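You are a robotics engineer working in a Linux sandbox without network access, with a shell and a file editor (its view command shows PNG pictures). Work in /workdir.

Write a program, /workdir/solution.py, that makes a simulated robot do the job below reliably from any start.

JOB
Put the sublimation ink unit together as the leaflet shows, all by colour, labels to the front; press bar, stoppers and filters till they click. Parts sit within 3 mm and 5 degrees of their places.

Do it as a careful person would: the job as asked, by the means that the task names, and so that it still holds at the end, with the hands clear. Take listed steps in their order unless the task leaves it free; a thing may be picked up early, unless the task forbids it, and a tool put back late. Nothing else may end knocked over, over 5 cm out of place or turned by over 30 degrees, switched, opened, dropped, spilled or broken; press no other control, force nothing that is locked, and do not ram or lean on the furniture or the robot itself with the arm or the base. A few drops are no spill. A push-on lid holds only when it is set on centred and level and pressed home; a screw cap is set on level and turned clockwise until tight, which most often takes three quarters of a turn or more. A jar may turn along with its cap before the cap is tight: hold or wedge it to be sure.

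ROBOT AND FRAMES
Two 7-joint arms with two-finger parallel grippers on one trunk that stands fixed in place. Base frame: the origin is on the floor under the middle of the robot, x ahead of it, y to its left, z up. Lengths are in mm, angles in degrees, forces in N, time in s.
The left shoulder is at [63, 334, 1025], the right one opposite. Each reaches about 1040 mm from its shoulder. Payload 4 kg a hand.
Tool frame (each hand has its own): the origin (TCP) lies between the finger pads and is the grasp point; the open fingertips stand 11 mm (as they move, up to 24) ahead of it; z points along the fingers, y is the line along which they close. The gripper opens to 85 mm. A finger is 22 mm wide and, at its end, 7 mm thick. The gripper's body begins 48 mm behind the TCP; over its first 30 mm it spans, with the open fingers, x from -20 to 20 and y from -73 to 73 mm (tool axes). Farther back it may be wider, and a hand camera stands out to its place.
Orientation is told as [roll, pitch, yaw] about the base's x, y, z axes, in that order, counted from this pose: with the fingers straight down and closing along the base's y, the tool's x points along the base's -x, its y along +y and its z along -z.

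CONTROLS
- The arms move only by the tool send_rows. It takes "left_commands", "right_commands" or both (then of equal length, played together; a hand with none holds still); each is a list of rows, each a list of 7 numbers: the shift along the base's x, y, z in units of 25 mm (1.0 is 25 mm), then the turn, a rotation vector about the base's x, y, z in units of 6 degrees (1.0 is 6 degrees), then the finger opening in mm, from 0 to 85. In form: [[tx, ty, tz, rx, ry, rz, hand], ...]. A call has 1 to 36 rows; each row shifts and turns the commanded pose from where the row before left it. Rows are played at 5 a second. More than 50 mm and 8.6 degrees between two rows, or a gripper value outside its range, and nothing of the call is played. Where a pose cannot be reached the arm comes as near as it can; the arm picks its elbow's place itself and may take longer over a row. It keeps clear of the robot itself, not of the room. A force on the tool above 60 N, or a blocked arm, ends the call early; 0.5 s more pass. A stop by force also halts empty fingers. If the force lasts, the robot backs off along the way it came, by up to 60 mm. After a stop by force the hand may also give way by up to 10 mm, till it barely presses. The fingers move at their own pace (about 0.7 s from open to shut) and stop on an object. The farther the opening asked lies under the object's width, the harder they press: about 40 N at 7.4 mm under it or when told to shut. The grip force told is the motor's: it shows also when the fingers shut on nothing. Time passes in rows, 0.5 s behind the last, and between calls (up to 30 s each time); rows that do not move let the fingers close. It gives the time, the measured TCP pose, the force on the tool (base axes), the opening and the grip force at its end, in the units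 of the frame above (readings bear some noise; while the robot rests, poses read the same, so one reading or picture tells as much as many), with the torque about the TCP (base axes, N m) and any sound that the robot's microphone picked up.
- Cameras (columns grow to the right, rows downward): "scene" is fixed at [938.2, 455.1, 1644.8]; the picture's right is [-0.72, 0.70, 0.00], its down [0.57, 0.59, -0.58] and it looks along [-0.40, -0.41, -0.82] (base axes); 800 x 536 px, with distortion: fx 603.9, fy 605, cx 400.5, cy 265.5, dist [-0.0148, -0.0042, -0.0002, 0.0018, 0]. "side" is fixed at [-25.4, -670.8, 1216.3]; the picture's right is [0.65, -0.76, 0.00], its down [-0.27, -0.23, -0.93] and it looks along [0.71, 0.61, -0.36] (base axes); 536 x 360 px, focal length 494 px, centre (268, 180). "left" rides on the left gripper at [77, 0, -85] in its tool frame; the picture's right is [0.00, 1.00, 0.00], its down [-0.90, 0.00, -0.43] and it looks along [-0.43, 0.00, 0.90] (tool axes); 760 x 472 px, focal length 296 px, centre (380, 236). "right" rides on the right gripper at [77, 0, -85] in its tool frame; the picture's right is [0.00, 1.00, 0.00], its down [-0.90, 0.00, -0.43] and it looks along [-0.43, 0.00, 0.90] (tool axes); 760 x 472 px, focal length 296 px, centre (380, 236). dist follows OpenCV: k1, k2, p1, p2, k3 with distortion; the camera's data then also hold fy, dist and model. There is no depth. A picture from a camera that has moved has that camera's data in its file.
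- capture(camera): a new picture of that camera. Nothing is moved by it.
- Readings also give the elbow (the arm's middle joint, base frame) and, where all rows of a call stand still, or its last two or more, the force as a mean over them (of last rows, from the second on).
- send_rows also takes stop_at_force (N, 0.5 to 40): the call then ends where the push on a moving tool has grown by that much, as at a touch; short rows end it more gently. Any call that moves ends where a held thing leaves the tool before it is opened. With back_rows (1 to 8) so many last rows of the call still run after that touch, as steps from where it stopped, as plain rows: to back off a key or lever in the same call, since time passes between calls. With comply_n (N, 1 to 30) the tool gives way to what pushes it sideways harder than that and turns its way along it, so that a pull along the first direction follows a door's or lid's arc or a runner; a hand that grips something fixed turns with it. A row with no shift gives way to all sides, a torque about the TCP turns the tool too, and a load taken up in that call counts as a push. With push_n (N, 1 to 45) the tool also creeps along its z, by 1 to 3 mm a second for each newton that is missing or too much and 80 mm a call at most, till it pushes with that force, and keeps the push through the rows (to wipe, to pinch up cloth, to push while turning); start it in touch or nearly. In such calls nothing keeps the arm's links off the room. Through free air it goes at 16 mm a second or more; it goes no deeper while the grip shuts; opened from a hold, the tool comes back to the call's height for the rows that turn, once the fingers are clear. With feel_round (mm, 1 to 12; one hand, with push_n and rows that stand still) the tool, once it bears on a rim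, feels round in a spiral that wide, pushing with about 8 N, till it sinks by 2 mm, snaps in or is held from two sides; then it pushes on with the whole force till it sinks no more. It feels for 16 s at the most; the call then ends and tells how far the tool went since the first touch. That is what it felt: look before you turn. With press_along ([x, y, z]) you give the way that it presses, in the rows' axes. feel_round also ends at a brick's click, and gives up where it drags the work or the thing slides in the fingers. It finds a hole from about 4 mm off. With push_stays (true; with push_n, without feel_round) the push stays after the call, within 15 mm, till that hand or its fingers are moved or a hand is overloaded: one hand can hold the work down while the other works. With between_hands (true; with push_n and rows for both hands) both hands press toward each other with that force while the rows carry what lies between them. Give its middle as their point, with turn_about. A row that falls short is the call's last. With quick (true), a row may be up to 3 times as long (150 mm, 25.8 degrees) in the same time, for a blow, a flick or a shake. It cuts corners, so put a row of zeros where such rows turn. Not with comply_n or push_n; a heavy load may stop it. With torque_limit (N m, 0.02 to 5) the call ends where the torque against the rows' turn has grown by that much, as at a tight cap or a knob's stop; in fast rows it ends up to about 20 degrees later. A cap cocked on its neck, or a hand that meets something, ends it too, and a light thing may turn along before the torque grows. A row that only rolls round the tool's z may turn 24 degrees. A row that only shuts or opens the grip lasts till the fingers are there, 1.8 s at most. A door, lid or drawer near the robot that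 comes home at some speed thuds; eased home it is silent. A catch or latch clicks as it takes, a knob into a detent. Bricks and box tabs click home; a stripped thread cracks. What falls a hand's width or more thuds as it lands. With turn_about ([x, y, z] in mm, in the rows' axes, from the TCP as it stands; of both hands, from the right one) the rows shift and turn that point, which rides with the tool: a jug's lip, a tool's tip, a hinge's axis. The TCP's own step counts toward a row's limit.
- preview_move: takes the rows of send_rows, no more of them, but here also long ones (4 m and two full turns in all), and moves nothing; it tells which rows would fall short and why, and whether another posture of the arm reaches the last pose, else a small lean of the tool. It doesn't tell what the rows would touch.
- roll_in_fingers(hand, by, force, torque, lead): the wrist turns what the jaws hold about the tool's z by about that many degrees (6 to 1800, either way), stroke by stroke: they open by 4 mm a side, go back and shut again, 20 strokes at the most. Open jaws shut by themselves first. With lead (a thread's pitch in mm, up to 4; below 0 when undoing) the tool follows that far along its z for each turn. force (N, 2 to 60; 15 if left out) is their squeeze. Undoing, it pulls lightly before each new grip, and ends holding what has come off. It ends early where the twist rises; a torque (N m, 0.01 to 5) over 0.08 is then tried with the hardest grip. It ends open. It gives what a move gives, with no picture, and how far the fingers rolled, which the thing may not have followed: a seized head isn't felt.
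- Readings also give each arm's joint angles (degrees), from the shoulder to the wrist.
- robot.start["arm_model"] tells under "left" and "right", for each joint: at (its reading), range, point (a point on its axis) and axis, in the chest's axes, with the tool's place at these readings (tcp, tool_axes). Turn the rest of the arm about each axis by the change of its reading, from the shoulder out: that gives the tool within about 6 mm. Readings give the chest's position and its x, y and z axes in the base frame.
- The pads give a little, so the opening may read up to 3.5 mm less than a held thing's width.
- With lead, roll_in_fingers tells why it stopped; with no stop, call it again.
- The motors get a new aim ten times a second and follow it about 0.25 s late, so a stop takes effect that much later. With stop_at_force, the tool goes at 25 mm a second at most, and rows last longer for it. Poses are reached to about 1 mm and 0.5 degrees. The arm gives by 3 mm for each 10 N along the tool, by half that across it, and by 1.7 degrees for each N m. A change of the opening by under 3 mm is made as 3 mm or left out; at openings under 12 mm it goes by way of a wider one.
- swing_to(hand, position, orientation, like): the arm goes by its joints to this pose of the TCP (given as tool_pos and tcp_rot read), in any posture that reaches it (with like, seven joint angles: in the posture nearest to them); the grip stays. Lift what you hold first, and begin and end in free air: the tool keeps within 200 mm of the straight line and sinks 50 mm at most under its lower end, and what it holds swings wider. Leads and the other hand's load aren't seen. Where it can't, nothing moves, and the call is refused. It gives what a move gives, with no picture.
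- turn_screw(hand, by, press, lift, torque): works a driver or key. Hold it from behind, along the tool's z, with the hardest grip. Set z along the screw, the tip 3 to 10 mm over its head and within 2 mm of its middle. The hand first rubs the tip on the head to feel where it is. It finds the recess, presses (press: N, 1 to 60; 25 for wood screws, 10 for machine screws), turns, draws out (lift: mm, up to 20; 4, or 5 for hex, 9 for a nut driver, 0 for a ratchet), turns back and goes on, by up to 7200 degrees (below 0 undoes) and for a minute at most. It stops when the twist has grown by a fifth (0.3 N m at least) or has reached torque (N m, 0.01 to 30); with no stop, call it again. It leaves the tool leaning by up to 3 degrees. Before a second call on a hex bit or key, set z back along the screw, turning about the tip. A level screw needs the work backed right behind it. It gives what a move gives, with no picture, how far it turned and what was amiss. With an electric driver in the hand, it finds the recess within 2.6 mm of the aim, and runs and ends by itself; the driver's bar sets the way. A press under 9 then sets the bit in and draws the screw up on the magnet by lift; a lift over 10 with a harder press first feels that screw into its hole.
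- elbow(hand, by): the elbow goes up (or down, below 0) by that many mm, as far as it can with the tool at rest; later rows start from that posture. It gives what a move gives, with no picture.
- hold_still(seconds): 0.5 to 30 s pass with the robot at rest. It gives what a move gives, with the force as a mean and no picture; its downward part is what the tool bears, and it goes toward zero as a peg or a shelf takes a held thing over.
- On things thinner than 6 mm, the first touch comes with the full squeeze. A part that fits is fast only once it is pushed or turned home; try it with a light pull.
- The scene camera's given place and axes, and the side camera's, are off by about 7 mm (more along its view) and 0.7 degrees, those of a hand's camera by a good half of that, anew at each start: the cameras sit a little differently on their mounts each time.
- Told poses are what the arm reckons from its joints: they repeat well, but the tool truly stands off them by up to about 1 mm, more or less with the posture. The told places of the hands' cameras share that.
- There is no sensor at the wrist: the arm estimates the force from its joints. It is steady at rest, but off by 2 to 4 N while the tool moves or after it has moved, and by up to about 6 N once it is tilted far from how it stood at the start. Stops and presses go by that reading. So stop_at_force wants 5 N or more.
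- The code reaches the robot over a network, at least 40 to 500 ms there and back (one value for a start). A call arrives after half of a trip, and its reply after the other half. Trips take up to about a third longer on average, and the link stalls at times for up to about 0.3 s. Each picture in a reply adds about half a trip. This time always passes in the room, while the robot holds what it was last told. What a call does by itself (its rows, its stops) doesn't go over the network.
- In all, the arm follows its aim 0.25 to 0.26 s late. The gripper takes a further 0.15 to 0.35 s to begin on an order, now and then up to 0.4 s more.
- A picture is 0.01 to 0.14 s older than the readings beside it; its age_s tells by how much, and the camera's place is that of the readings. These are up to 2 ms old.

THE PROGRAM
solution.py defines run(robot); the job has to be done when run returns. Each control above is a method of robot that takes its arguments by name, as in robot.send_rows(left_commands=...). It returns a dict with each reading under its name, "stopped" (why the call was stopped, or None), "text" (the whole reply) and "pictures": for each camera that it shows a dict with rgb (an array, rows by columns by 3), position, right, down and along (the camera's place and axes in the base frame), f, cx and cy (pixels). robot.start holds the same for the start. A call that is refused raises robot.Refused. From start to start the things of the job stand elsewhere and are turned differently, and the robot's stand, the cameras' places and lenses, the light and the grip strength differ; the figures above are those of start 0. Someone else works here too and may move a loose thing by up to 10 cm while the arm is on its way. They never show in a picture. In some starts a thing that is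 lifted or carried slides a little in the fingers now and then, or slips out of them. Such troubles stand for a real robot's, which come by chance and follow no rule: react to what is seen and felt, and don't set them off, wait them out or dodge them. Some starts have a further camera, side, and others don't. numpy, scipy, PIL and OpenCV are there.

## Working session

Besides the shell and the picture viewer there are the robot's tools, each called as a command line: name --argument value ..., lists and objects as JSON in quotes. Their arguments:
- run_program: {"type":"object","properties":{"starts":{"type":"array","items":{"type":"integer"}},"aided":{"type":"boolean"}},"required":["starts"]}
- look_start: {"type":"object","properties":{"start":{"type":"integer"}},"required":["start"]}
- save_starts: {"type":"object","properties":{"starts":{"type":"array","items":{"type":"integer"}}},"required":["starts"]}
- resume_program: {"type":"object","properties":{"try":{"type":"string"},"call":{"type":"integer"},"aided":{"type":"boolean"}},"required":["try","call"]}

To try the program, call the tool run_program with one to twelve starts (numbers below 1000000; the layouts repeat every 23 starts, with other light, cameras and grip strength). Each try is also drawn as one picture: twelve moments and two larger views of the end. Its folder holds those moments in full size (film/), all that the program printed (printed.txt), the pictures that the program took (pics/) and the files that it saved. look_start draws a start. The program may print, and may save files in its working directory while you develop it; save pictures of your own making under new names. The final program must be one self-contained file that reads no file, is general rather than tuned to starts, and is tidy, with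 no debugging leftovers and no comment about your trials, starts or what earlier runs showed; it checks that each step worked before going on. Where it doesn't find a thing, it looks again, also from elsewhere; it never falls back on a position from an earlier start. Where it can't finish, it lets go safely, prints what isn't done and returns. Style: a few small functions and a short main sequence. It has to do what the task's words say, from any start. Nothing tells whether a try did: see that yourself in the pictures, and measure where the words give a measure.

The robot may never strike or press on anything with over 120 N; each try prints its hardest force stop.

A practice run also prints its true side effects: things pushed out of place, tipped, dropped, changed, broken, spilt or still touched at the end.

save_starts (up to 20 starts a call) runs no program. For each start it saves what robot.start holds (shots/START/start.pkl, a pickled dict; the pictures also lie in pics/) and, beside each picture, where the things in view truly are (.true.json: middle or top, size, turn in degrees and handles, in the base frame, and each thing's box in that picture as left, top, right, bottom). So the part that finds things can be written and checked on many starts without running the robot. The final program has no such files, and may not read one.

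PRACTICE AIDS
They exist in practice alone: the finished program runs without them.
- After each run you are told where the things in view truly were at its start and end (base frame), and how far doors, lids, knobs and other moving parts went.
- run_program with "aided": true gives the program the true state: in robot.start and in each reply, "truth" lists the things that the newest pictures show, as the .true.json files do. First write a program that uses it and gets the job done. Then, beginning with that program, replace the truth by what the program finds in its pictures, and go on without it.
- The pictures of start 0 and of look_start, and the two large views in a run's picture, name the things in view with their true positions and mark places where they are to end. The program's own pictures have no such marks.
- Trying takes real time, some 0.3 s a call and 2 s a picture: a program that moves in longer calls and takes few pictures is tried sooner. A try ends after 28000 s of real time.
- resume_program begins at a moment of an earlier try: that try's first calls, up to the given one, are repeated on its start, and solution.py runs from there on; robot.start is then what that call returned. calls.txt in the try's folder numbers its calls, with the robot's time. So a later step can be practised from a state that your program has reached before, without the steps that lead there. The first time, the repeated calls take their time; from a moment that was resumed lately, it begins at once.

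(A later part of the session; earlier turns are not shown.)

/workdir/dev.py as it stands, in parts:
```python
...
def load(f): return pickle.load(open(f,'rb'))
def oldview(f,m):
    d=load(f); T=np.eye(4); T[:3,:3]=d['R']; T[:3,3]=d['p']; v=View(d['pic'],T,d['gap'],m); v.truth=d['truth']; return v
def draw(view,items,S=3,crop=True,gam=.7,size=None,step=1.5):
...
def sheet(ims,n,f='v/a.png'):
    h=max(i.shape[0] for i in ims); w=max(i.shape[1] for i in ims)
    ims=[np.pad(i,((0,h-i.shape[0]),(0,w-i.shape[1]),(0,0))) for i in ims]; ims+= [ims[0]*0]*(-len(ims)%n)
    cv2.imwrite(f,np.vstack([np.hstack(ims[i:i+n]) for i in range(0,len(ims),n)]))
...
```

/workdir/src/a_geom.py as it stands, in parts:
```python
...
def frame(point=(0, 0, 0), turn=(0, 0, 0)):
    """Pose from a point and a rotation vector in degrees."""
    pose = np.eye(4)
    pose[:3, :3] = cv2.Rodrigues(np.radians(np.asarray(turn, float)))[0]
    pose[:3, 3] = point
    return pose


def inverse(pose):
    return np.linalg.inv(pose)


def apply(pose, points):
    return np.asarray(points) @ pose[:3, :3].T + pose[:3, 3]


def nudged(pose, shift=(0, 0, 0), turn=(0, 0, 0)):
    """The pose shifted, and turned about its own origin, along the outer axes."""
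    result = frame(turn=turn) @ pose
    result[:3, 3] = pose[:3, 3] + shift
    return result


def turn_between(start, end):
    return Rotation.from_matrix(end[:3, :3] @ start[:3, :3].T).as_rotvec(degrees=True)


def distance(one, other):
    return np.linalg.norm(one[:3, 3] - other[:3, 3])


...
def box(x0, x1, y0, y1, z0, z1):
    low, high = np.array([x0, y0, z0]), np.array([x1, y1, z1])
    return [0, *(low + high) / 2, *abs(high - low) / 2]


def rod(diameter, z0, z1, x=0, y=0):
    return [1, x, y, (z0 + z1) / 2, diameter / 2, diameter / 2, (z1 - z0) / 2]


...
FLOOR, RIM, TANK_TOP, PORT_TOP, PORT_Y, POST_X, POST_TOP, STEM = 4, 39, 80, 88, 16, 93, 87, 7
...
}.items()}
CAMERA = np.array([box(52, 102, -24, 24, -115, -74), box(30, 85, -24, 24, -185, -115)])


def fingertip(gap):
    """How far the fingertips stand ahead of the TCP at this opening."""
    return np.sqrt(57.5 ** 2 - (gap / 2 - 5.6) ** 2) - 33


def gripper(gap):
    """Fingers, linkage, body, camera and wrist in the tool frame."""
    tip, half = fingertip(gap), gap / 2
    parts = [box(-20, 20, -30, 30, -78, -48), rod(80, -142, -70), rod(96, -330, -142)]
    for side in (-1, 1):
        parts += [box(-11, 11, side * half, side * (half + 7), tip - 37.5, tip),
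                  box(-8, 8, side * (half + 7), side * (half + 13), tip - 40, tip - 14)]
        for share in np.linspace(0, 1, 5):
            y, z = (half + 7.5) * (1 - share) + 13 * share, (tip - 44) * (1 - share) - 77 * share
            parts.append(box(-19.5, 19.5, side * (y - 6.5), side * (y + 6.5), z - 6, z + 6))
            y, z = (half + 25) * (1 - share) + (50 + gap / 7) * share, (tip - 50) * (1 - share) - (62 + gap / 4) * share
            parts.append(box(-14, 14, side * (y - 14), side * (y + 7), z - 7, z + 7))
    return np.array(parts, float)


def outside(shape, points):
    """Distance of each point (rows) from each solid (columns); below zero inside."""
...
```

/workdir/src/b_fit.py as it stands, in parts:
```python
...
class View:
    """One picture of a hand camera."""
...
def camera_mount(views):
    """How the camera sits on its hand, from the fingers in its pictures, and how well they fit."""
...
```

run_program --starts '[1]'

```text
start 1: the program ran to its end; ended at 18 s after 15 calls; force stops 0; side effects: none; picture: runs/007_start1/film.png
truly, at the start (base frame, mm): ink tank holder middle [691.0, 38.0, 808.0], turned -90.0 degrees; cyan ink tank middle [585.0, 225.0, 804.0], turned -86.0 degrees; magenta ink tank middle [738.0, 364.0, 804.0], turned -138.0 degrees; yellow ink tank middle [742.0, 257.0, 804.0], turned -81.0 degrees; black ink tank middle [595.0, 327.0, 804.0], turned 96.0 degrees; retaining bar middle [575.0, 108.0, 779.0], turned -62.0 degrees; cyan fill stopper middle [715.0, -152.0, 767.0], turned -28.0 degrees; magenta fill stopper middle [579.0, -20.0, 775.0], turned -89.0 degrees; yellow fill stopper middle [532.0, -167.0, 767.0], turned 11.0 degrees; black fill stopper middle [673.0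, -150.0, 767.0], turned 40.0 degrees; cyan air filter middle [519.0, -68.0, 768.0], turned 50.0 degrees; magenta air filter middle [752.0, -84.0, 768.0], turned 117.0 degrees; yellow air filter middle [521.0, -17.0, 768.0], turned -72.0 degrees; black air filter middle [623.0, -103.0, 780.0], turned -89.0 degrees; leaflet middle [693.0, -435.0, 893.0], turned -104.0 degrees; plug block middle [601.0, -83.0, 766.0], turned -89.0 degrees
truly, at the end (base frame, mm): ink tank holder middle [691.0, 38.0, 808.0], turned -90.0 degrees; cyan ink tank middle [585.0, 225.0, 804.0], turned -86.0 degrees; magenta ink tank middle [738.0, 364.0, 804.0], turned -138.0 degrees; yellow ink tank middle [742.0, 257.0, 804.0], turned -81.0 degrees; black ink tank middle [595.0, 327.0, 804.0], turned 96.0 degrees; retaining bar middle [575.0, 108.0, 779.0], turned -62.0 degrees; cyan fill stopper middle [715.0, -152.0, 767.0], turned -28.0 degrees; magenta fill stopper middle [579.0, -20.0, 775.0], turned -89.0 degrees; yellow fill stopper middle [532.0, -167.0, 767.0], turned 11.0 degrees; black fill stopper middle [673.0, -150.0, 767.0], turned 40.0 degrees; cyan air filter middle [519.0, -68.0, 768.0], turned 50.0 degrees; magenta air filter middle [752.0, -84.0, 768.0], turned 117.0 degrees; yellow air filter middle [521.0, -17.0, 768.0], turned -72.0 degrees; black air filter middle [623.0, -103.0, 780.0], turned -89.0 degrees; plug block middle [601.0, -83.0, 766.0], turned -89.0 degrees; wave transfer middle [865.0, 95.0, 760.0], its own corners [[820.0, 149.0, 760.0], [811.0, 49.0, 760.0], [910.0, 41.0, 760.0], [919.0, 140.0, 760.0]], 100% lying open
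left move [480 130 960] [0. 0. 0.] err [0.2 0.3 0.1] [ 0.1  0.1 -0. ] q [-7.4, 36.4, -54.9, 88.4, 30.8, 71.6, 127.7] F [ 0.2 -1.5  0.6] t 1.8
right move [ 480 -200 1100] [0. 0. 0.] err [-0.1  0.6  0.4] [ 0.  -0.1  0. ] q [-18.1, 26.8, -58.8, 74.4, 22.8, 90.7, 142.5] F [ 1.3 -0.4  0.3] t 2.7
right move [ 480 -120 1090] [60.  0.  0.] err [ 0.1 -0.5  0. ] [ 0.1 -0.1  0.2] q [-52.7, 55.8, -89.8, 98.7, 1.8, 49.7, 159.2] F [-1.5 -1.8 -1.9] t 4.9
left move [480 130 960] [0. 0. 0.] err [ 0.  -0.4  0.2] [0.1 0.  0. ] q [-7.4, 36.3, -54.9, 88.5, 30.8, 71.5, 127.7] F [ 0.4  0.4 -0.5] t 5.6
grip 85 85.2 0.0
left move [480 130 960] [  0.   0. -90.] err [-2.4 -1.  -0.3] [-0.4 -0.1  7.8] q [-8.7, 78.0, -118.2, 89.2, 77.0, 117.3, 175.4] F [-1.1 -0.5  0.7] t 10.4
grip 85 85.2 0.1
left move [480 130 960] [  0.   0. -90.] err [-3.3 -0.2 -0.3] [-0.3 -0.1  7.9] q [-8.7, 77.9, -118.1, 89.4, 76.8, 117.2, 175.2] F [-1.5  0.1 -0.5] t 12.9
grip 14 13.5 0.0
left move [480 130 960] [   0.    0. -180.] err [-4.8 -0.7 -1.1] [-0.4  0.2 97.5] q [-8.8, 78.0, -118.0, 89.7, 76.7, 117.1, 175.2] F [-2.4 -0.7  0.8] t 16.2
grip 14 13.5 0.1
```

```bash
cd /workdir; cat > t5.py <<'E'
from dev import *
ims=[]
for i in (0,1,2):
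    v=oldview(f'runs/007_start1/s{i}.pkl',np.zeros(6)); v.mount=camera_mount([v])[0]
    p,R,g=load(f'runs/007_start1/l{i}.pk'); T=np.eye(4); T[:3,:3]=R; T[:3,3]=p
    im=draw(v,[(np.vstack([gripper(g),CAMERA]),T)],2,step=3)
    ims.append(cv2.rotate(im[200:750,450:1350],cv2.ROTATE_90_COUNTERCLOCKWISE))
sheet(ims,3)
E
python3 t5.py
```

```text
(no output)
```

View /workdir/v/a.png

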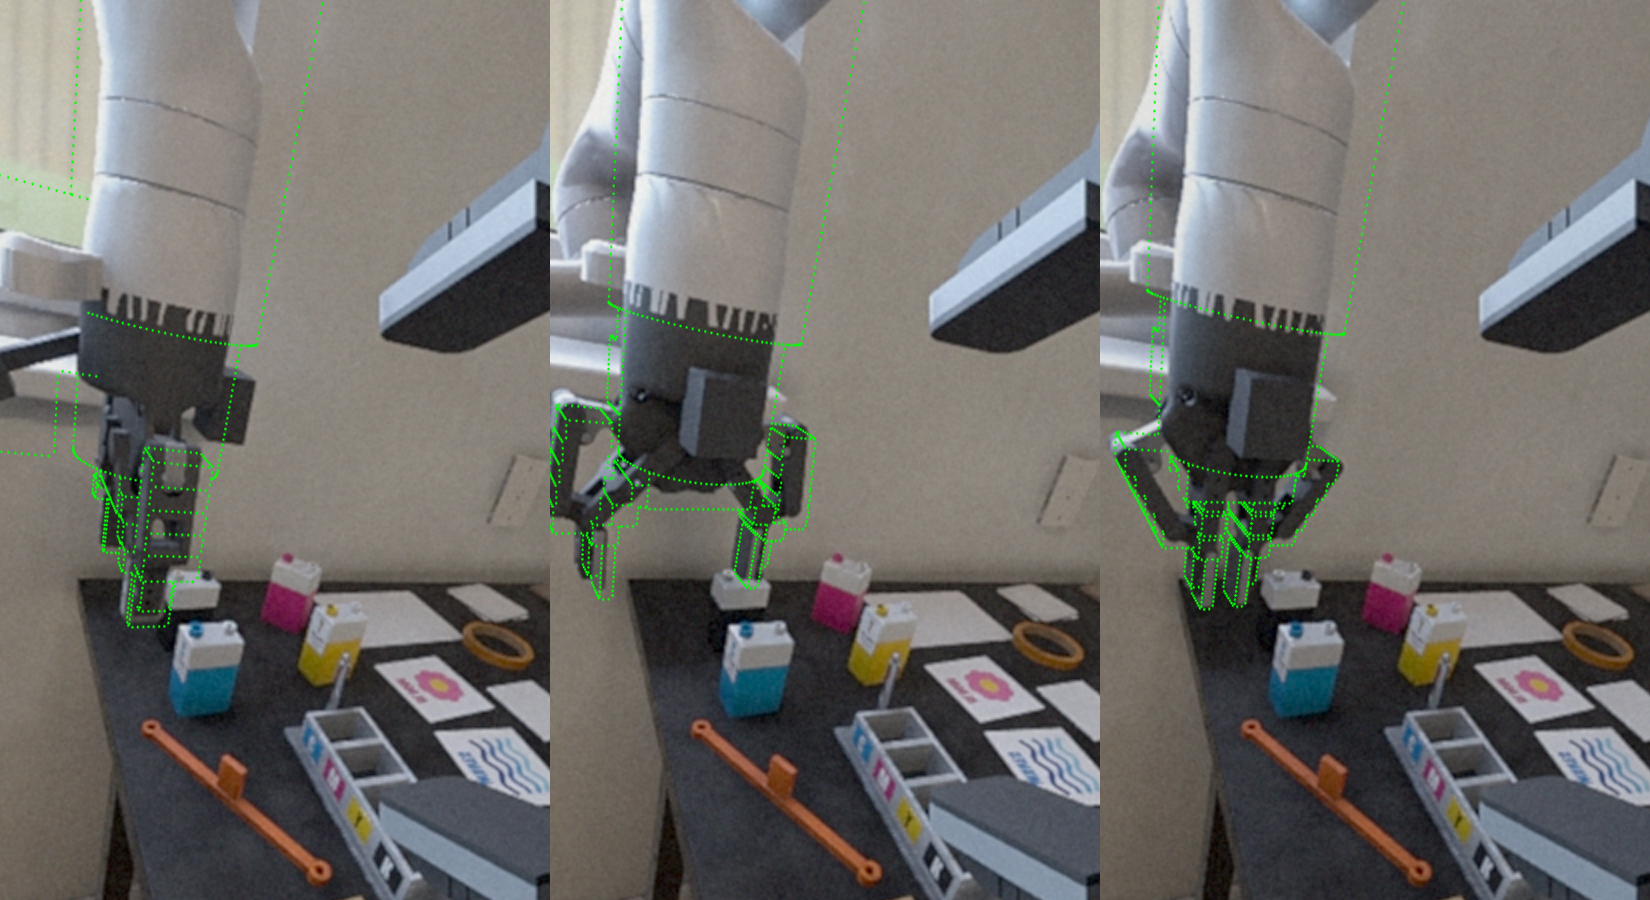

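```bash
cd /workdir; python3 - <<'E'
s=open('/workdir/src/a_geom.py').read()
s=s.replace("CAMERA = np.array([box(52, 102, -24, 24, -115, -74), box(30, 85, -24, 24, -185, -115)])","""FITTINGS = np.array([box(58, 102, -24, 24, -118, -76), box(30, 85, -20, 20, -145, -115),
                     box(35, 78, -46, 46, -186, -150), box(-54, -26, -22, 22, -134, -86)])""")
s=s.replace("parts = [box(-20, 20, -30, 30, -78, -48), rod(80, -142, -70), rod(96, -330, -142)]","parts = [box(-20, 20, -30, 30, -78, -48), rod(80, -150, -78), rod(88, -350, -142)]")
open('/workdir/src/a_geom.py','w').write(s)
E
cat > src/d_plan.py <<'E'
# ---------------------------------------------------------------- clearance and grips

def balls(shape):
    """Balls (x, y, z, radius) that fill a shape, with the corners of its slabs as points."""
    found = []
    for round_, *rest in shape:
        centre, half = np.array(rest[:3]), np.array(rest[3:])
        radius = max(half.min(), 2)
        spans = np.maximum(half - radius, 0) * ([0, 0, 1] if round_ else 1)
        lines = [np.linspace(-span, span, int(span / radius * 1.3 + .6) + 1) * (span > radius / 3.25) for span in spans]
        found += [[*centre + offset, half[0] if round_ and half[0] < 10 else radius] for offset in itertools.product(*lines)]
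        if not round_ and half.max() > 15 and half[0] != 19.5:
            found += [[*centre + half * signs, 0] for signs in itertools.product((-1, 1), repeat=3)]
    return np.array(found)


@functools.cache
def hand_balls(opening):
    return balls(np.vstack([gripper(opening), FITTINGS]))


def clearance(poses, spheres, obstacles, most=25.0):
    """For each pose, how far the balls stay from the obstacles, a list of (shape, pose)."""
    centres = (poses[:, :3, :3] @ spheres[:, :3].T + poses[:, :3, 3:]).transpose(0, 2, 1).reshape(-1, 3)
    radii, gaps = np.tile(spheres[:, 3], len(poses)), np.full(len(centres), most)
    for shape, pose in obstacles:
        low, high = (shape[:, 1:4] - shape[:, 4:]).min(0), (shape[:, 1:4] + shape[:, 4:]).max(0)
        local = apply(inverse(pose), centres)
        near = np.flatnonzero(np.maximum(low - local, local - high).max(1) - radii < gaps)
        for part in np.array_split(near, len(near) // 50000 + 1):
            gaps[part] = np.minimum(gaps[part], outside(shape, local[part]).min(1) - radii[part])
    return gaps.reshape(len(poses), len(spheres)).min(1)


def lowest(poses, spheres):
    return (poses[:, 2, :3] @ spheres[:, :3].T + poses[:, 2, 3:] - spheres[:, 3]).min(1)


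def pinch(tip, ahead, closing, width):
    """Tool pose with the fingertips at tip, pointing ahead and closing along that axis."""
    tool = np.eye(4)
    tool[:3] = np.c_[np.cross(closing, ahead), closing, ahead, tip - ahead * fingertip(width)]
    return tool


@functools.cache
def grips(kind):
    """Ways to hold a thing, as (tool pose in its frame, its width there, cost)."""
    found = []
    for (closing, width, low, high, bottoms, depths), lean, way in itertools.product(
            GRIP_FACES[kind], (0, 20, 35, 50, 65, 80, 90), (1,) if kind in PLUGS else (1, -1)):
        across = np.cross(closing, Z) * way
        sine, cosine = np.sin(np.radians(lean)), np.cos(np.radians(lean))
        for bottom, depth in itertools.product(bottoms, depths):
            tip = Z * (bottom + 11 * sine) + across * (depth - 11 * cosine)
            tools = [pinch(tip, across * sine - Z * cosine, closing * side, width) for side in (-1, 1)]
            axis = apply(inverse(tools[0]), np.outer(np.arange(low + .25, high, .5), Z))
            inset = np.minimum(11 - abs(axis[:, 0]), fingertip(width) - axis[:, 2])
            held = np.clip(inset / 3, 0, 1).sum() / 2
            if held > 4 and (lean or way > 0) and not (kind == "tank" and lean > 50):
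                found += [(tool, width, 12 / min(held, 18) + lean / 60 * (kind == "tank")) for tool in tools]
    return found


E
cat >> src/a_geom.py <<'E'
E
python3 - <<'E'
s=open('/workdir/src/a_geom.py').read()
s=s.replace("\n\ndef fingertip",'''PLUGS = ("stopper", "filter")

# Faces to pinch: closing axis, width, from and to what height the face runs, and trial places for
# the pad (height of its lowest corner, how far its leading corner passes the thing's axis).
GRIP_FACES = {
    "tank": [(Y, 50, 40, 80, (54, 64), (11,)), (X, 34, 40, 80, (54, 64), (0, 11))],
    "bar": [(X, 20, 9, 38, (11, 19), (3.5, 7, 11)), (Y, 6, 9, 38, (11, 19), (11,))],
    "stopper": [(X, 14, STEM, 20, (2.5, 8.5), (5.8, 9, 12))],
    "filter": [(X, 17, 12, 21, (3, 8.5, 12.5), (7.2, 11))],
}


def fingertip''',1)
open('/workdir/src/a_geom.py','w').write(s)
E
cat > src/e_hand.py <<'E'
# ---------------------------------------------------------------- one arm

FINGERS_DOWN = np.diag([-1., 1, -1])


class Trouble(Exception):
    """A step did not go as planned."""


def blend(start, end, count, laps=0):
    """Poses from start to end; laps adds whole turns about the tool's z."""
    axis = np.cross(start[:3, 2], end[:3, 2])
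    tilt = axis / (np.linalg.norm(axis) + 1e-12) * np.degrees(np.arctan2(np.linalg.norm(axis), start[:3, 2] @ end[:3, 2]))
    twist = turn_between(nudged(start, turn=tilt), end) @ end[:3, 2] + 360 * laps
    count = int(max(count, np.linalg.norm(tilt) / 8, np.hypot(np.linalg.norm(tilt), twist) / 8)) + 1
    return [nudged(start, (end - start)[:3, 3] * share, tilt * share) @ frame(turn=Z * twist * share)
            for share in np.linspace(0, 1, count + 1)[1:]]


class Hand:
    def __init__(self, robot, side):
        self.robot, self.side = robot, side
        model = robot.start["arm_model"][side]
        self.points = np.array(model["point"]) + robot.start["chest position"]
        self.axes, self.zero, self.limits = (np.array(model[key]) for key in ("axis", "at", "range"))
        self.shoulder = self.points[1]
        self.upper, self.fore = (np.linalg.norm(self.points[i] - self.points[i + 2]) for i in (1, 3))
        self.read(robot.start)
        self.first, self.aim, self.opening = self.pose, self.pose, 85.0
        self.wrist = np.linalg.norm(self.points[5] - self.pose[:3, 3])
        self.mount = np.zeros(6)

    def read(self, reply):
        self.pose = frame(reply[self.side + "_tool_pos"])
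        self.pose[:3, :3] = Rotation.from_euler("xyz", reply[self.side + "_tcp_rot"], degrees=True).as_matrix() @ FINGERS_DOWN
        self.gap, self.joints = reply[self.side + "_finger_gap"], np.array(reply[self.side + "_joint angles"])
        self.force, self.reply = np.array(reply[self.side + "_contact_force"]), reply

    def look(self):
        return View(self.robot.capture(camera=self.side)["pictures"][self.side], self.pose, self.gap, self.mount)

    def play(self, poses, **options):
        """Command these poses, one a row. Returns why it stopped, if it did."""
        for first in range(0, len(poses), 36):
            rows = []
            for pose in poses[first:first + 36]:
                rows.append([*(pose - self.aim)[:3, 3] / 25, *turn_between(self.aim, pose) / 6, self.opening])
                self.aim = pose
            self.read(self.robot.send_rows(**{self.side + "_commands": np.array(rows).tolist()}, **options))
            if self.reply["stopped"] or distance(self.aim, self.pose) > 2.5:
                self.aim = self.pose
            if self.reply["stopped"]:
                return self.reply["stopped"]
        return None

    def move(self, pose, step=20, **options):
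        return self.play(blend(self.aim, pose, distance(self.aim, pose) / step), **options)

    def grip(self, opening):
        self.opening = float(np.clip(opening, 0, 85))
        self.play([self.aim] * 3)

    def strain(self, poses):
        """A cost for each pose: low in comfortable reach, infinite out of reach."""
        to_wrist = poses[:, :3, 3] - self.wrist * poses[:, :3, 2] - self.shoulder
        span = np.linalg.norm(to_wrist, axis=1)
        along = to_wrist / span[:, None]
        up = Z - along * along[:, 2:]
        bend = np.arccos(np.clip((span ** 2 + self.fore ** 2 - self.upper ** 2) / (2 * span * self.fore), -1, 1))
        forearm = along * np.cos(bend)[:, None] - up * (np.sin(bend) / np.linalg.norm(up, axis=1))[:, None]
        wrist_bend = np.degrees(np.arccos(np.clip((forearm * poses[:, :3, 2]).sum(1), -1, 1)))
        slack = np.minimum(self.upper + self.fore - span, span - 290)
        cost = np.maximum(50 - slack, 0) / 30 + np.maximum(wrist_bend - 90, 0) / 15
        return np.where((slack > 7) & (wrist_bend < 113), cost, np.inf)

    def pulled_in(self, pose):
        """The pose, drawn toward the shoulder as far as the arm needs."""
        inward = (self.shoulder - pose[:3, 3] + self.wrist * pose[:3, 2]) * [1, 1, 0]
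        trials = np.array([nudged(pose, inward / np.linalg.norm(inward) * way) for way in range(0, 200, 5)])
        return trials[np.isfinite(self.strain(trials)).argmax()]

    def kinematics(self, joints):
        """Tool pose, its change per joint degree (mm and five times degrees) and the elbow's place."""
        link, axes, points = np.eye(4), [], []
        for point, axis, angle in zip(self.points, self.axes, joints - self.zero):
            axes.append(link[:3, :3] @ axis)
            points.append(apply(link, point))
            link = link @ frame(point, axis * angle) @ frame(-point)
        tool = link @ self.first
        return tool, np.c_[np.radians(np.cross(axes, tool[:3, 3] - points)), 5 * np.array(axes)].T, points[3]

    def follow(self, poses, joints):
        """The joint angles that least motion would give along these poses, limits aside."""
        track = []
        for pose in poses:
            for _ in range(3):
                tool, slopes, _ = self.kinematics(joints)
                miss = np.r_[(pose - tool)[:3, 3], 5 * turn_between(tool, pose)]
                joints = joints + slopes.T @ np.linalg.solve(slopes @ slopes.T + .1 * np.eye(6), miss)
            track.append(joints)
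        return np.array(track)

    def overrun(self, track):
        """By how many degrees a track passes the joints' limits; below zero if it stays within."""
        return np.maximum(track - self.limits[:, 1], self.limits[:, 0] - track).max()


E
sed -i 's/np.vstack(\[gripper(g),CAMERA\])/np.vstack([gripper(g),FITTINGS])/' t5.py
cat > t4.py <<'E'
from dev import *
print(len(hand_balls(30)))
for k in ('tank','bar','stopper','filter'):
    g=grips(k); print(k,len(g))
class R: start=load('shots/1/start.pkl')
h=Hand(R,'left')
def P(p,*a):
    T=frame(p); T[:3,:3]=Rotation.from_euler('xyz',a,degrees=True).as_matrix()@FINGERS_DOWN; return T
q=h.joints; a=h.pose
for b in (P([600,200,950],0,0,0),P([600,200,870],0,0,0),P([620,120,900],0,-20,0),P([520,120,830],0,0,0)):
    t=time.time(); q=h.follow(blend(a,b,5),q)[-1]; a=b; print(q,time.time()-t,h.strain(b[None]))
E
python3 t4.py; grep -o 'move .*q \[[^]]*\]' runs/006_start1/printed.txt | sed 's/err.*q/q/' | head -5
```

```text
242
tank 56
bar 188
stopper 74
filter 66
[-10.75  47.33 -52.1   69.33  36.15  79.43 142.09] 0.0419461727142334 [0.]
[-10.81  52.09 -49.45  76.39  39.85  69.27 138.67] 0.013796567916870117 [0.]
[ -0.69  42.9  -43.87  88.42  52.36  50.81 117.75] 0.011708736419677734 [0.]
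[ -2.56  50.05 -47.93  90.29  41.65  58.87 122.46] 0.011578559875488281 [0.]
move [600 200 950] [0. 0. 0.] q [-10.4, 47.1, -51.4, 69.2, 35.7, 79.4, 142.4]
move [620 120 900] [  0. -20.   0.] q [-0.6, 42.9, -43.8, 88.3, 52.0, 51.0, 117.7]
move [620 120 900] [  0. -20.   0.] q [-0.8, 43.1, -43.9, 88.3, 52.2, 50.7, 118.3]
move [620 120 900] [  0. -20.   0.] q [-0.4, 42.8, -43.5, 88.5, 52.5, 50.8, 117.4]
move [520 120 830] [0. 0. 0.] q [-2.5, 49.6, -47.5, 90.9, 41.5, 58.0, 122.2]
```

```bash
cd /workdir; ls; wc -l src/*.py; cat src/a_geom.py
```

```text
base.py
cal1.py
crop.py
dev.py
dims.py
dims2.py
exp.py
fing.py
m5.pkl
off.py
pics
rect.py
runs
shots
solution.py
src
start0
t1.py
t2.py
t3.py
t4.py
t5.py
tab.py
v
  168 src/a_geom.py
  124 src/b_fit.py
   64 src/d_plan.py
  107 src/e_hand.py
  463 total
"""Assemble the sublimation ink unit: tanks, retaining bar, fill stoppers, air filters.

Poses are 4 x 4 matrices (mm). Every thing is a set of boxes and upright cylinders in its own
frame; these shapes serve to find it, to measure its pose and to keep the hands clear of it.
"""
import functools
import itertools

import cv2
import numpy as np
from scipy.spatial.transform import Rotation

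X, Y, Z = np.eye(3)


# ---------------------------------------------------------------- poses

def frame(point=(0, 0, 0), turn=(0, 0, 0)):
    """Pose from a point and a rotation vector in degrees."""
    pose = np.eye(4)
    pose[:3, :3] = cv2.Rodrigues(np.radians(np.asarray(turn, float)))[0]
    pose[:3, 3] = point
    return pose


def inverse(pose):
    return np.linalg.inv(pose)


def apply(pose, points):
    return np.asarray(points) @ pose[:3, :3].T + pose[:3, 3]


def nudged(pose, shift=(0, 0, 0), turn=(0, 0, 0)):
    """The pose shifted, and turned about its own origin, along the outer axes."""
    result = frame(turn=turn) @ pose
    result[:3, 3] = pose[:3, 3] + shift
    return result


def turn_between(start, end):
    return Rotation.from_matrix(end[:3, :3] @ start[:3, :3].T).as_rotvec(degrees=True)


def distance(one, other):
    return np.linalg.norm(one[:3, 3] - other[:3, 3])


# ---------------------------------------------------------------- shapes

def box(x0, x1, y0, y1, z0, z1):
    low, high = np.array([x0, y0, z0]), np.array([x1, y1, z1])
    return [0, *(low + high) / 2, *abs(high - low) / 2]


def rod(diameter, z0, z1, x=0, y=0):
    return [1, x, y, (z0 + z1) / 2, diameter / 2, diameter / 2, (z1 - z0) / 2]


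COLOURS = ("cyan", "magenta", "yellow", "black")
POCKET_X = dict(zip(COLOURS, (-63, -21, 21, 63)))
FLOOR, RIM, TANK_TOP, PORT_TOP, PORT_Y, POST_X, POST_TOP, STEM = 4, 39, 80, 88, 16, 93, 87, 7

SHAPES = {name: np.array(parts, float) for name, parts in {
    "holder": [box(-85, 85, y * 25.7, y * 29.8, FLOOR, RIM) for y in (-1, 1)]
    + [box(x - 3.3, x + 3.3, -25.7, 25.7, FLOOR, RIM) for x in (-42, 0, 42)]
    + [box(x * 80.7, x * 85, -25.7, 25.7, FLOOR, RIM) for x in (-1, 1)]
    + [rod(10, FLOOR, POST_TOP, x) for x in (-POST_X, POST_X)]
    + [rod(5, POST_TOP, 96, x) for x in (-POST_X, POST_X)]
    + [box(-102.5, 167, -36.5, 36.5, 0, FLOOR), box(107.5, 160, -26, 19.5, FLOOR, 40.5)],
    "tank": [box(-16.8, 16.8, -24.8, 24.8, 0, 55.5), box(-17, 17, -25, 25, 55.5, TANK_TOP),
             rod(13, TANK_TOP, PORT_TOP, 0, -PORT_Y), rod(11, TANK_TOP, PORT_TOP, 0, PORT_Y),
             rod(8, PORT_TOP + .15, PORT_TOP + .2, 0, -PORT_Y), rod(5.2, PORT_TOP + .15, PORT_TOP + .2, 0, PORT_Y)],
    "bar": [box(-87, 87, -4.5, 4.5, 0, 8), box(-10, 10, -3, 3, 8, 38)]
    + [rod(15.3, 0, 8, x) for x in (-POST_X, POST_X)] + [rod(6.2, 8.15, 8.2, x) for x in (-POST_X, POST_X)],
    "stopper": [rod(7.6, .5, STEM), rod(14, STEM, 19.8)],
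    "filter": [rod(5, .3, STEM), rod(10.2, STEM, 12), rod(17, 12, 21), rod(13, 21, 23.5), rod(5.2, 23.5, 30)],
    "block": [box(-80, 80, -36, 36, 0, 12)],
}.items()}
FITTINGS = np.array([box(58, 102, -24, 24, -118, -76), box(30, 85, -20, 20, -145, -115),
                     box(35, 78, -46, 46, -186, -150), box(-54, -26, -22, 22, -134, -86)])
PLUGS = ("stopper", "filter")

# Faces to pinch: closing axis, width, from and to what height the face runs, and trial places for
# the pad (height of its lowest corner, how far its leading corner passes the thing's axis).
GRIP_FACES = {
    "tank": [(Y, 50, 40, 80, (54, 64), (11,)), (X, 34, 40, 80, (54, 64), (0, 11))],
    "bar": [(X, 20, 9, 38, (11, 19), (3.5, 7, 11)), (Y, 6, 9, 38, (11, 19), (11,))],
    "stopper": [(X, 14, STEM, 20, (2.5, 8.5), (5.8, 9, 12))],
    "filter": [(X, 17, 12, 21, (3, 8.5, 12.5), (7.2, 11))],
}


def fingertip(gap):
    """How far the fingertips stand ahead of the TCP at this opening."""
    return np.sqrt(57.5 ** 2 - (gap / 2 - 5.6) ** 2) - 33


def gripper(gap):
    """Fingers, linkage, body, camera and wrist in the tool frame."""
    tip, half = fingertip(gap), gap / 2
    parts = [box(-20, 20, -30, 30, -78, -48), rod(80, -150, -78), rod(88, -350, -142)]
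    for side in (-1, 1):
        parts += [box(-11, 11, side * half, side * (half + 7), tip - 37.5, tip),
                  box(-8, 8, side * (half + 7), side * (half + 13), tip - 40, tip - 14)]
        for share in np.linspace(0, 1, 5):
            y, z = (half + 7.5) * (1 - share) + 13 * share, (tip - 44) * (1 - share) - 77 * share
            parts.append(box(-19.5, 19.5, side * (y - 6.5), side * (y + 6.5), z - 6, z + 6))
            y, z = (half + 25) * (1 - share) + (50 + gap / 7) * share, (tip - 50) * (1 - share) - (62 + gap / 4) * share
            parts.append(box(-14, 14, side * (y - 14), side * (y + 7), z - 7, z + 7))
    return np.array(parts, float)


def outside(shape, points):
    """Distance of each point (rows) from each solid (columns); below zero inside."""
    offset = abs(points[:, None] - shape[:, 1:4])
    round_ = shape[:, 0] == 1
    offset[:, round_, 0] = np.hypot(offset[:, round_, 0], offset[:, round_, 1])
    offset[:, round_, 1] = -1e3
    excess = offset - shape[:, 4:]
    return np.linalg.norm(np.maximum(excess, 0), axis=2) + np.minimum(excess.max(2), 0)


def hidden(shape, points, eye, grow=0.0):
    """Which points the shape hides from the eye."""
    start, ray = (eye - shape[:, 1:4])[None], (points - eye)[:, None] + 1e-9
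    half = np.maximum(shape[:, 4:] + grow, 1e-6)
    near, far = (-half * np.sign(ray) - start) / ray, (half * np.sign(ray) - start) / ray
    a, b = (ray[..., :2] ** 2).sum(2), (ray[..., :2] * start[..., :2]).sum(2)
    root = b * b - a * ((start[..., :2] ** 2).sum(2) - half[:, 0] ** 2)
    round_, width = shape[:, 0] == 1, np.sqrt(np.maximum(root, 0))
    near, far = near.max(2), far.min(2)
    near = np.where(round_, np.maximum(near, (-b - width) / a), near)
    far = np.where(round_, np.minimum(far, (-b + width) / a), far)
    return ((near < far) & (near < 1) & (far > 0)).any(1)


def outline(shape, eye, step):
    """Points on the edges and contours that the eye sees, with their directions."""
    points, tangents, owners = [], [], []
    for index, (round_, *rest) in enumerate(shape):
        centre, half, lines = np.array(rest[:3]), np.array(rest[3:]), []
        if round_:
            angles = np.linspace(0, 2 * np.pi, max(12, int(7 * half[0] / step)), endpoint=False)
            ring = np.c_[np.cos(angles), np.sin(angles), 0 * angles]
            for end in ((-1, 1) if half[2] > .1 else (1,)):
                points.append(centre + ring * half[0] + Z * end * half[2])
                tangents.append(np.cross(Z, ring))
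            away = eye - centre
            spread = np.arccos(min(1, half[0] / max(np.hypot(*away[:2]), 1e-6)))
            for angle in np.arctan2(away[1], away[0]) + np.array([-spread, spread]):
                lines.append((half[0] * np.array([np.cos(angle), np.sin(angle), 0]), 2))
        else:
            for axis, one, other in itertools.product(range(3), (-1, 1), (-1, 1)):
                lines.append((np.roll([0, one, other], axis) * half, axis))
        for offset, axis in lines:
            count = int(2 * half[axis] / step)
            along = np.tile(np.eye(3)[axis], (count, 1))
            points.append(centre + offset + along * (np.arange(count)[:, None] - (count - 1) / 2) * step)
            tangents.append(along)
        owners += [index] * (sum(map(len, points)) - len(owners))
    points, tangents = np.vstack(points), np.vstack(tangents)
    gaps = outside(shape, points)
    gaps[np.arange(len(points)), owners] = 1
    keep = (gaps.min(1) > .1) & ~hidden(shape, points, eye, -.05)
    return points[keep], tangents[keep]
```

```bash
cd /workdir; cat src/b_fit.py src/d_plan.py
```

```text
# ---------------------------------------------------------------- measuring in pictures

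GLARE = .3  # pixels by which bright areas may seem to spread into dark ones


class View:
    """One picture of a hand camera."""

    def __init__(self, picture, tool, gap, mount):
        self.rgb = picture["rgb"].astype(np.float32)
        self.smooth = cv2.GaussianBlur(self.rgb, (0, 0), .6)
        self.focal = picture["f"]
        self.centre = np.array([picture["cx"], picture["cy"]]) - .5
        self.told = np.eye(4)
        self.told[:3] = np.array([picture[key] for key in ("right", "down", "along", "position")]).T
        self.tool, self.gap, self.mount = tool, gap, mount

    def camera(self, mount=None):
        mount = self.mount if mount is None else mount
        return self.told @ frame(mount[:3], mount[3:])

    def pixels(self, points):
        """Pixels of points given in the camera's frame."""
        return points[..., :2] / np.maximum(points[..., 2:], 1) * self.focal + self.centre

    def shows(self, pixels, border):
        return ((pixels > border) & (pixels < np.array(self.rgb.shape[1::-1]) - 1 - border)).all(-1)


def sample(image, pixels):
    return cv2.remap(image, pixels.astype(np.float32), None, cv2.INTER_LINEAR, borderMode=cv2.BORDER_REPLICATE)


def edges_near(view, pixels, normals, reach):
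    """For each outline point: the way along its normal to the nearest clear edge, that edge's
    contrast, and whether it rises or falls in brightness."""
    steps = np.arange(-reach - 1, reach + 1.1, .5)
    line = pixels[:, None] + steps[:, None] * normals[:, None]
    along = normals[:, None, ::-1] * [1, -1]
    profile = sum(sample(view.smooth, line + along * side) for side in (-1, 0, 1)) / 3
    change = profile[:, 2:] - profile[:, :-2]
    slope = np.linalg.norm(change, axis=2) / np.sqrt(3)
    before, here, after = slope[:, :-2], slope[:, 1:-1], slope[:, 2:]
    peak = (here >= before) & (here > after)
    contrast = peak * here * 8 / np.sqrt(profile[:, 2:-2].mean(2) + 8)
    best = np.arange(len(pixels)), (np.sqrt(contrast) * np.exp(-(steps[2:-2] / reach) ** 2)).argmax(1)
    bend = np.minimum(before[best] - 2 * here[best] + after[best], -1e-6)
    offset = steps[2:-2][best[1]] + .25 * (before[best] - after[best]) / bend * peak[best]
    return offset, contrast[best], np.tanh(change[:, 1:-1][best].mean(1) / 15)


def fit(sights, sigma, reaches=(6, 4, 3, 2, 2), step=2.5):
    """Unknowns (prior spread sigma, zero if fixed) that lay outlines on the pictures' edges.

    A sight is (view, shape, place, blockers): place(unknowns) is the shape's pose in the camera's
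    frame, and blockers are the (shape, pose in the camera's frame) that may hide it.
    Also returns the share of the outline that lies on an edge, and that edge's mean contrast.
    """
    sigma = np.array(sigma, float)
    free = np.diag(sigma)[sigma > 0]
    state, share, contrast = np.zeros(len(free)), 0, 0
    for reach in reaches:
        rows = []
        for view, shape, place, blockers in sights:
            pose = place(state @ free)
            points, tangents = outline(shape, inverse(pose)[:3, 3], step)
            seen = apply(pose, points)
            pixels = view.pixels(seen)
            along = view.pixels(apply(pose, points + tangents * .1)) - pixels
            length = np.linalg.norm(along, axis=1)
            keep = view.shows(pixels, 4) & (length * seen[:, 2] > .025 * view.focal)
            for other, at in blockers:
                back = inverse(at)
                keep[keep] = ~hidden(other, apply(back, seen[keep] * .99), back[:3, 3], .5)
            if keep.any():
                points, pixels = points[keep], pixels[keep]
                normals = (along[keep] / length[keep, None])[:, ::-1] * [1, -1]
                moved = [view.pixels(apply(place(state @ free + .01 * way), points)) - pixels for way in free]
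                rows.append(np.c_[(*edges_near(view, pixels, normals, reach), 100 * (moved * normals).sum(2).T)])
        if not rows:
            break
        rows = np.vstack(rows)
        offset, strength, slopes = rows[:, 0], rows[:, 1], np.c_[rows[:, 3:], rows[:, 2] * GLARE]
        trust, change = strength ** 2 / (strength ** 2 + 36), np.zeros(len(free) + 1)
        for _ in range(5):
            weighted = slopes.T * trust / (1 + ((offset - slopes @ change) / (.25 * reach)) ** 2)
            change = np.linalg.solve(weighted @ slopes + np.eye(len(change)), weighted @ offset - [*state, 0])
        state += change[:-1]
        hit = abs(offset - slopes @ change) < .8
        share, contrast = (hit * trust).mean(), (hit * strength).mean()
    return state @ free, share, contrast


def measure(shape, pose, views, sigma, others=(), **options):
    """The pose refined in these views; others are the (shape, pose) that may stand in the way."""
    def sight(view):
        back = inverse(view.camera())
        blockers = [(other, back @ at) for other, at in [(gripper(view.gap), view.tool), *others]]
        return view, shape, lambda change: back @ nudged(pose, change[:3], change[3:]), blockers

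    change, share, contrast = fit([sight(view) for view in views], sigma, **options)
    return nudged(pose, change[:3], change[3:]), share, contrast


def finger_marks(gap):
    """The light strips on the sides of the finger pads, in the tool frame."""
    tip = fingertip(gap)
    return np.array([box(10.95, 11, side * (gap / 2 + 1.4), side * (gap / 2 + 6.6), tip - 37, tip - 2.9)
                     for side in (-1, 1)])


def camera_mount(views):
    """How the camera sits on its hand, from the fingers in its pictures, and how well they fit."""
    def attempt(guess, reaches):
        sights = [(view, finger_marks(view.gap),
                   lambda change, view=view: inverse(view.camera(guess + change)) @ view.tool, []) for view in views]
        change, share, _ = fit(sights, [3, 3, 3, .25, .25, .25], reaches, step=1)
        return guess + change, share

    guesses = [np.array([x, y, 0, 0, 0, 0]) for x in (-5, -2.5, 0, 2.5, 5) for y in (-4, 0, 4)]
    best, _ = max((attempt(guess, (8, 5, 3)) for guess in guesses), key=lambda result: result[1])
    return attempt(best * [1, 1, 1, 0, 0, 0], (4, 3, 2, 2))


# ---------------------------------------------------------------- clearance and grips

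def balls(shape):
    """Balls (x, y, z, radius) that fill a shape, with the corners of its slabs as points."""
    found = []
    for round_, *rest in shape:
        centre, half = np.array(rest[:3]), np.array(rest[3:])
        radius = max(half.min(), 2)
        spans = np.maximum(half - radius, 0) * ([0, 0, 1] if round_ else 1)
        lines = [np.linspace(-span, span, int(span / radius * 1.3 + .6) + 1) * (span > radius / 3.25) for span in spans]
        found += [[*centre + offset, half[0] if round_ and half[0] < 10 else radius] for offset in itertools.product(*lines)]
        if not round_ and half.max() > 15 and half[0] != 19.5:
            found += [[*centre + half * signs, 0] for signs in itertools.product((-1, 1), repeat=3)]
    return np.array(found)


@functools.cache
def hand_balls(opening):
    return balls(np.vstack([gripper(opening), FITTINGS]))


def clearance(poses, spheres, obstacles, most=25.0):
    """For each pose, how far the balls stay from the obstacles, a list of (shape, pose)."""
    centres = (poses[:, :3, :3] @ spheres[:, :3].T + poses[:, :3, 3:]).transpose(0, 2, 1).reshape(-1, 3)
    radii, gaps = np.tile(spheres[:, 3], len(poses)), np.full(len(centres), most)
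    for shape, pose in obstacles:
        low, high = (shape[:, 1:4] - shape[:, 4:]).min(0), (shape[:, 1:4] + shape[:, 4:]).max(0)
        local = apply(inverse(pose), centres)
        near = np.flatnonzero(np.maximum(low - local, local - high).max(1) - radii < gaps)
        for part in np.array_split(near, len(near) // 50000 + 1):
            gaps[part] = np.minimum(gaps[part], outside(shape, local[part]).min(1) - radii[part])
    return gaps.reshape(len(poses), len(spheres)).min(1)


def lowest(poses, spheres):
    return (poses[:, 2, :3] @ spheres[:, :3].T + poses[:, 2, 3:] - spheres[:, 3]).min(1)


def pinch(tip, ahead, closing, width):
    """Tool pose with the fingertips at tip, pointing ahead and closing along that axis."""
    tool = np.eye(4)
    tool[:3] = np.c_[np.cross(closing, ahead), closing, ahead, tip - ahead * fingertip(width)]
    return tool


@functools.cache
def grips(kind):
    """Ways to hold a thing, as (tool pose in its frame, its width there, cost)."""
    found = []
    for (closing, width, low, high, bottoms, depths), lean, way in itertools.product(
            GRIP_FACES[kind], (0, 20, 35, 50, 65, 80, 90), (1,) if kind in PLUGS else (1, -1)):
        across = np.cross(closing, Z) * way
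        sine, cosine = np.sin(np.radians(lean)), np.cos(np.radians(lean))
        for bottom, depth in itertools.product(bottoms, depths):
            tip = Z * (bottom + 11 * sine) + across * (depth - 11 * cosine)
            tools = [pinch(tip, across * sine - Z * cosine, closing * side, width) for side in (-1, 1)]
            axis = apply(inverse(tools[0]), np.outer(np.arange(low + .25, high, .5), Z))
            inset = np.minimum(11 - abs(axis[:, 0]), fingertip(width) - axis[:, 2])
            held = np.clip(inset / 3, 0, 1).sum() / 2
            if held > 4 and (lean or way > 0) and not (kind == "tank" and lean > 50):
                found += [(tool, width, 12 / min(held, 18) + lean / 60 * (kind == "tank")) for tool in tools]
    return found
```

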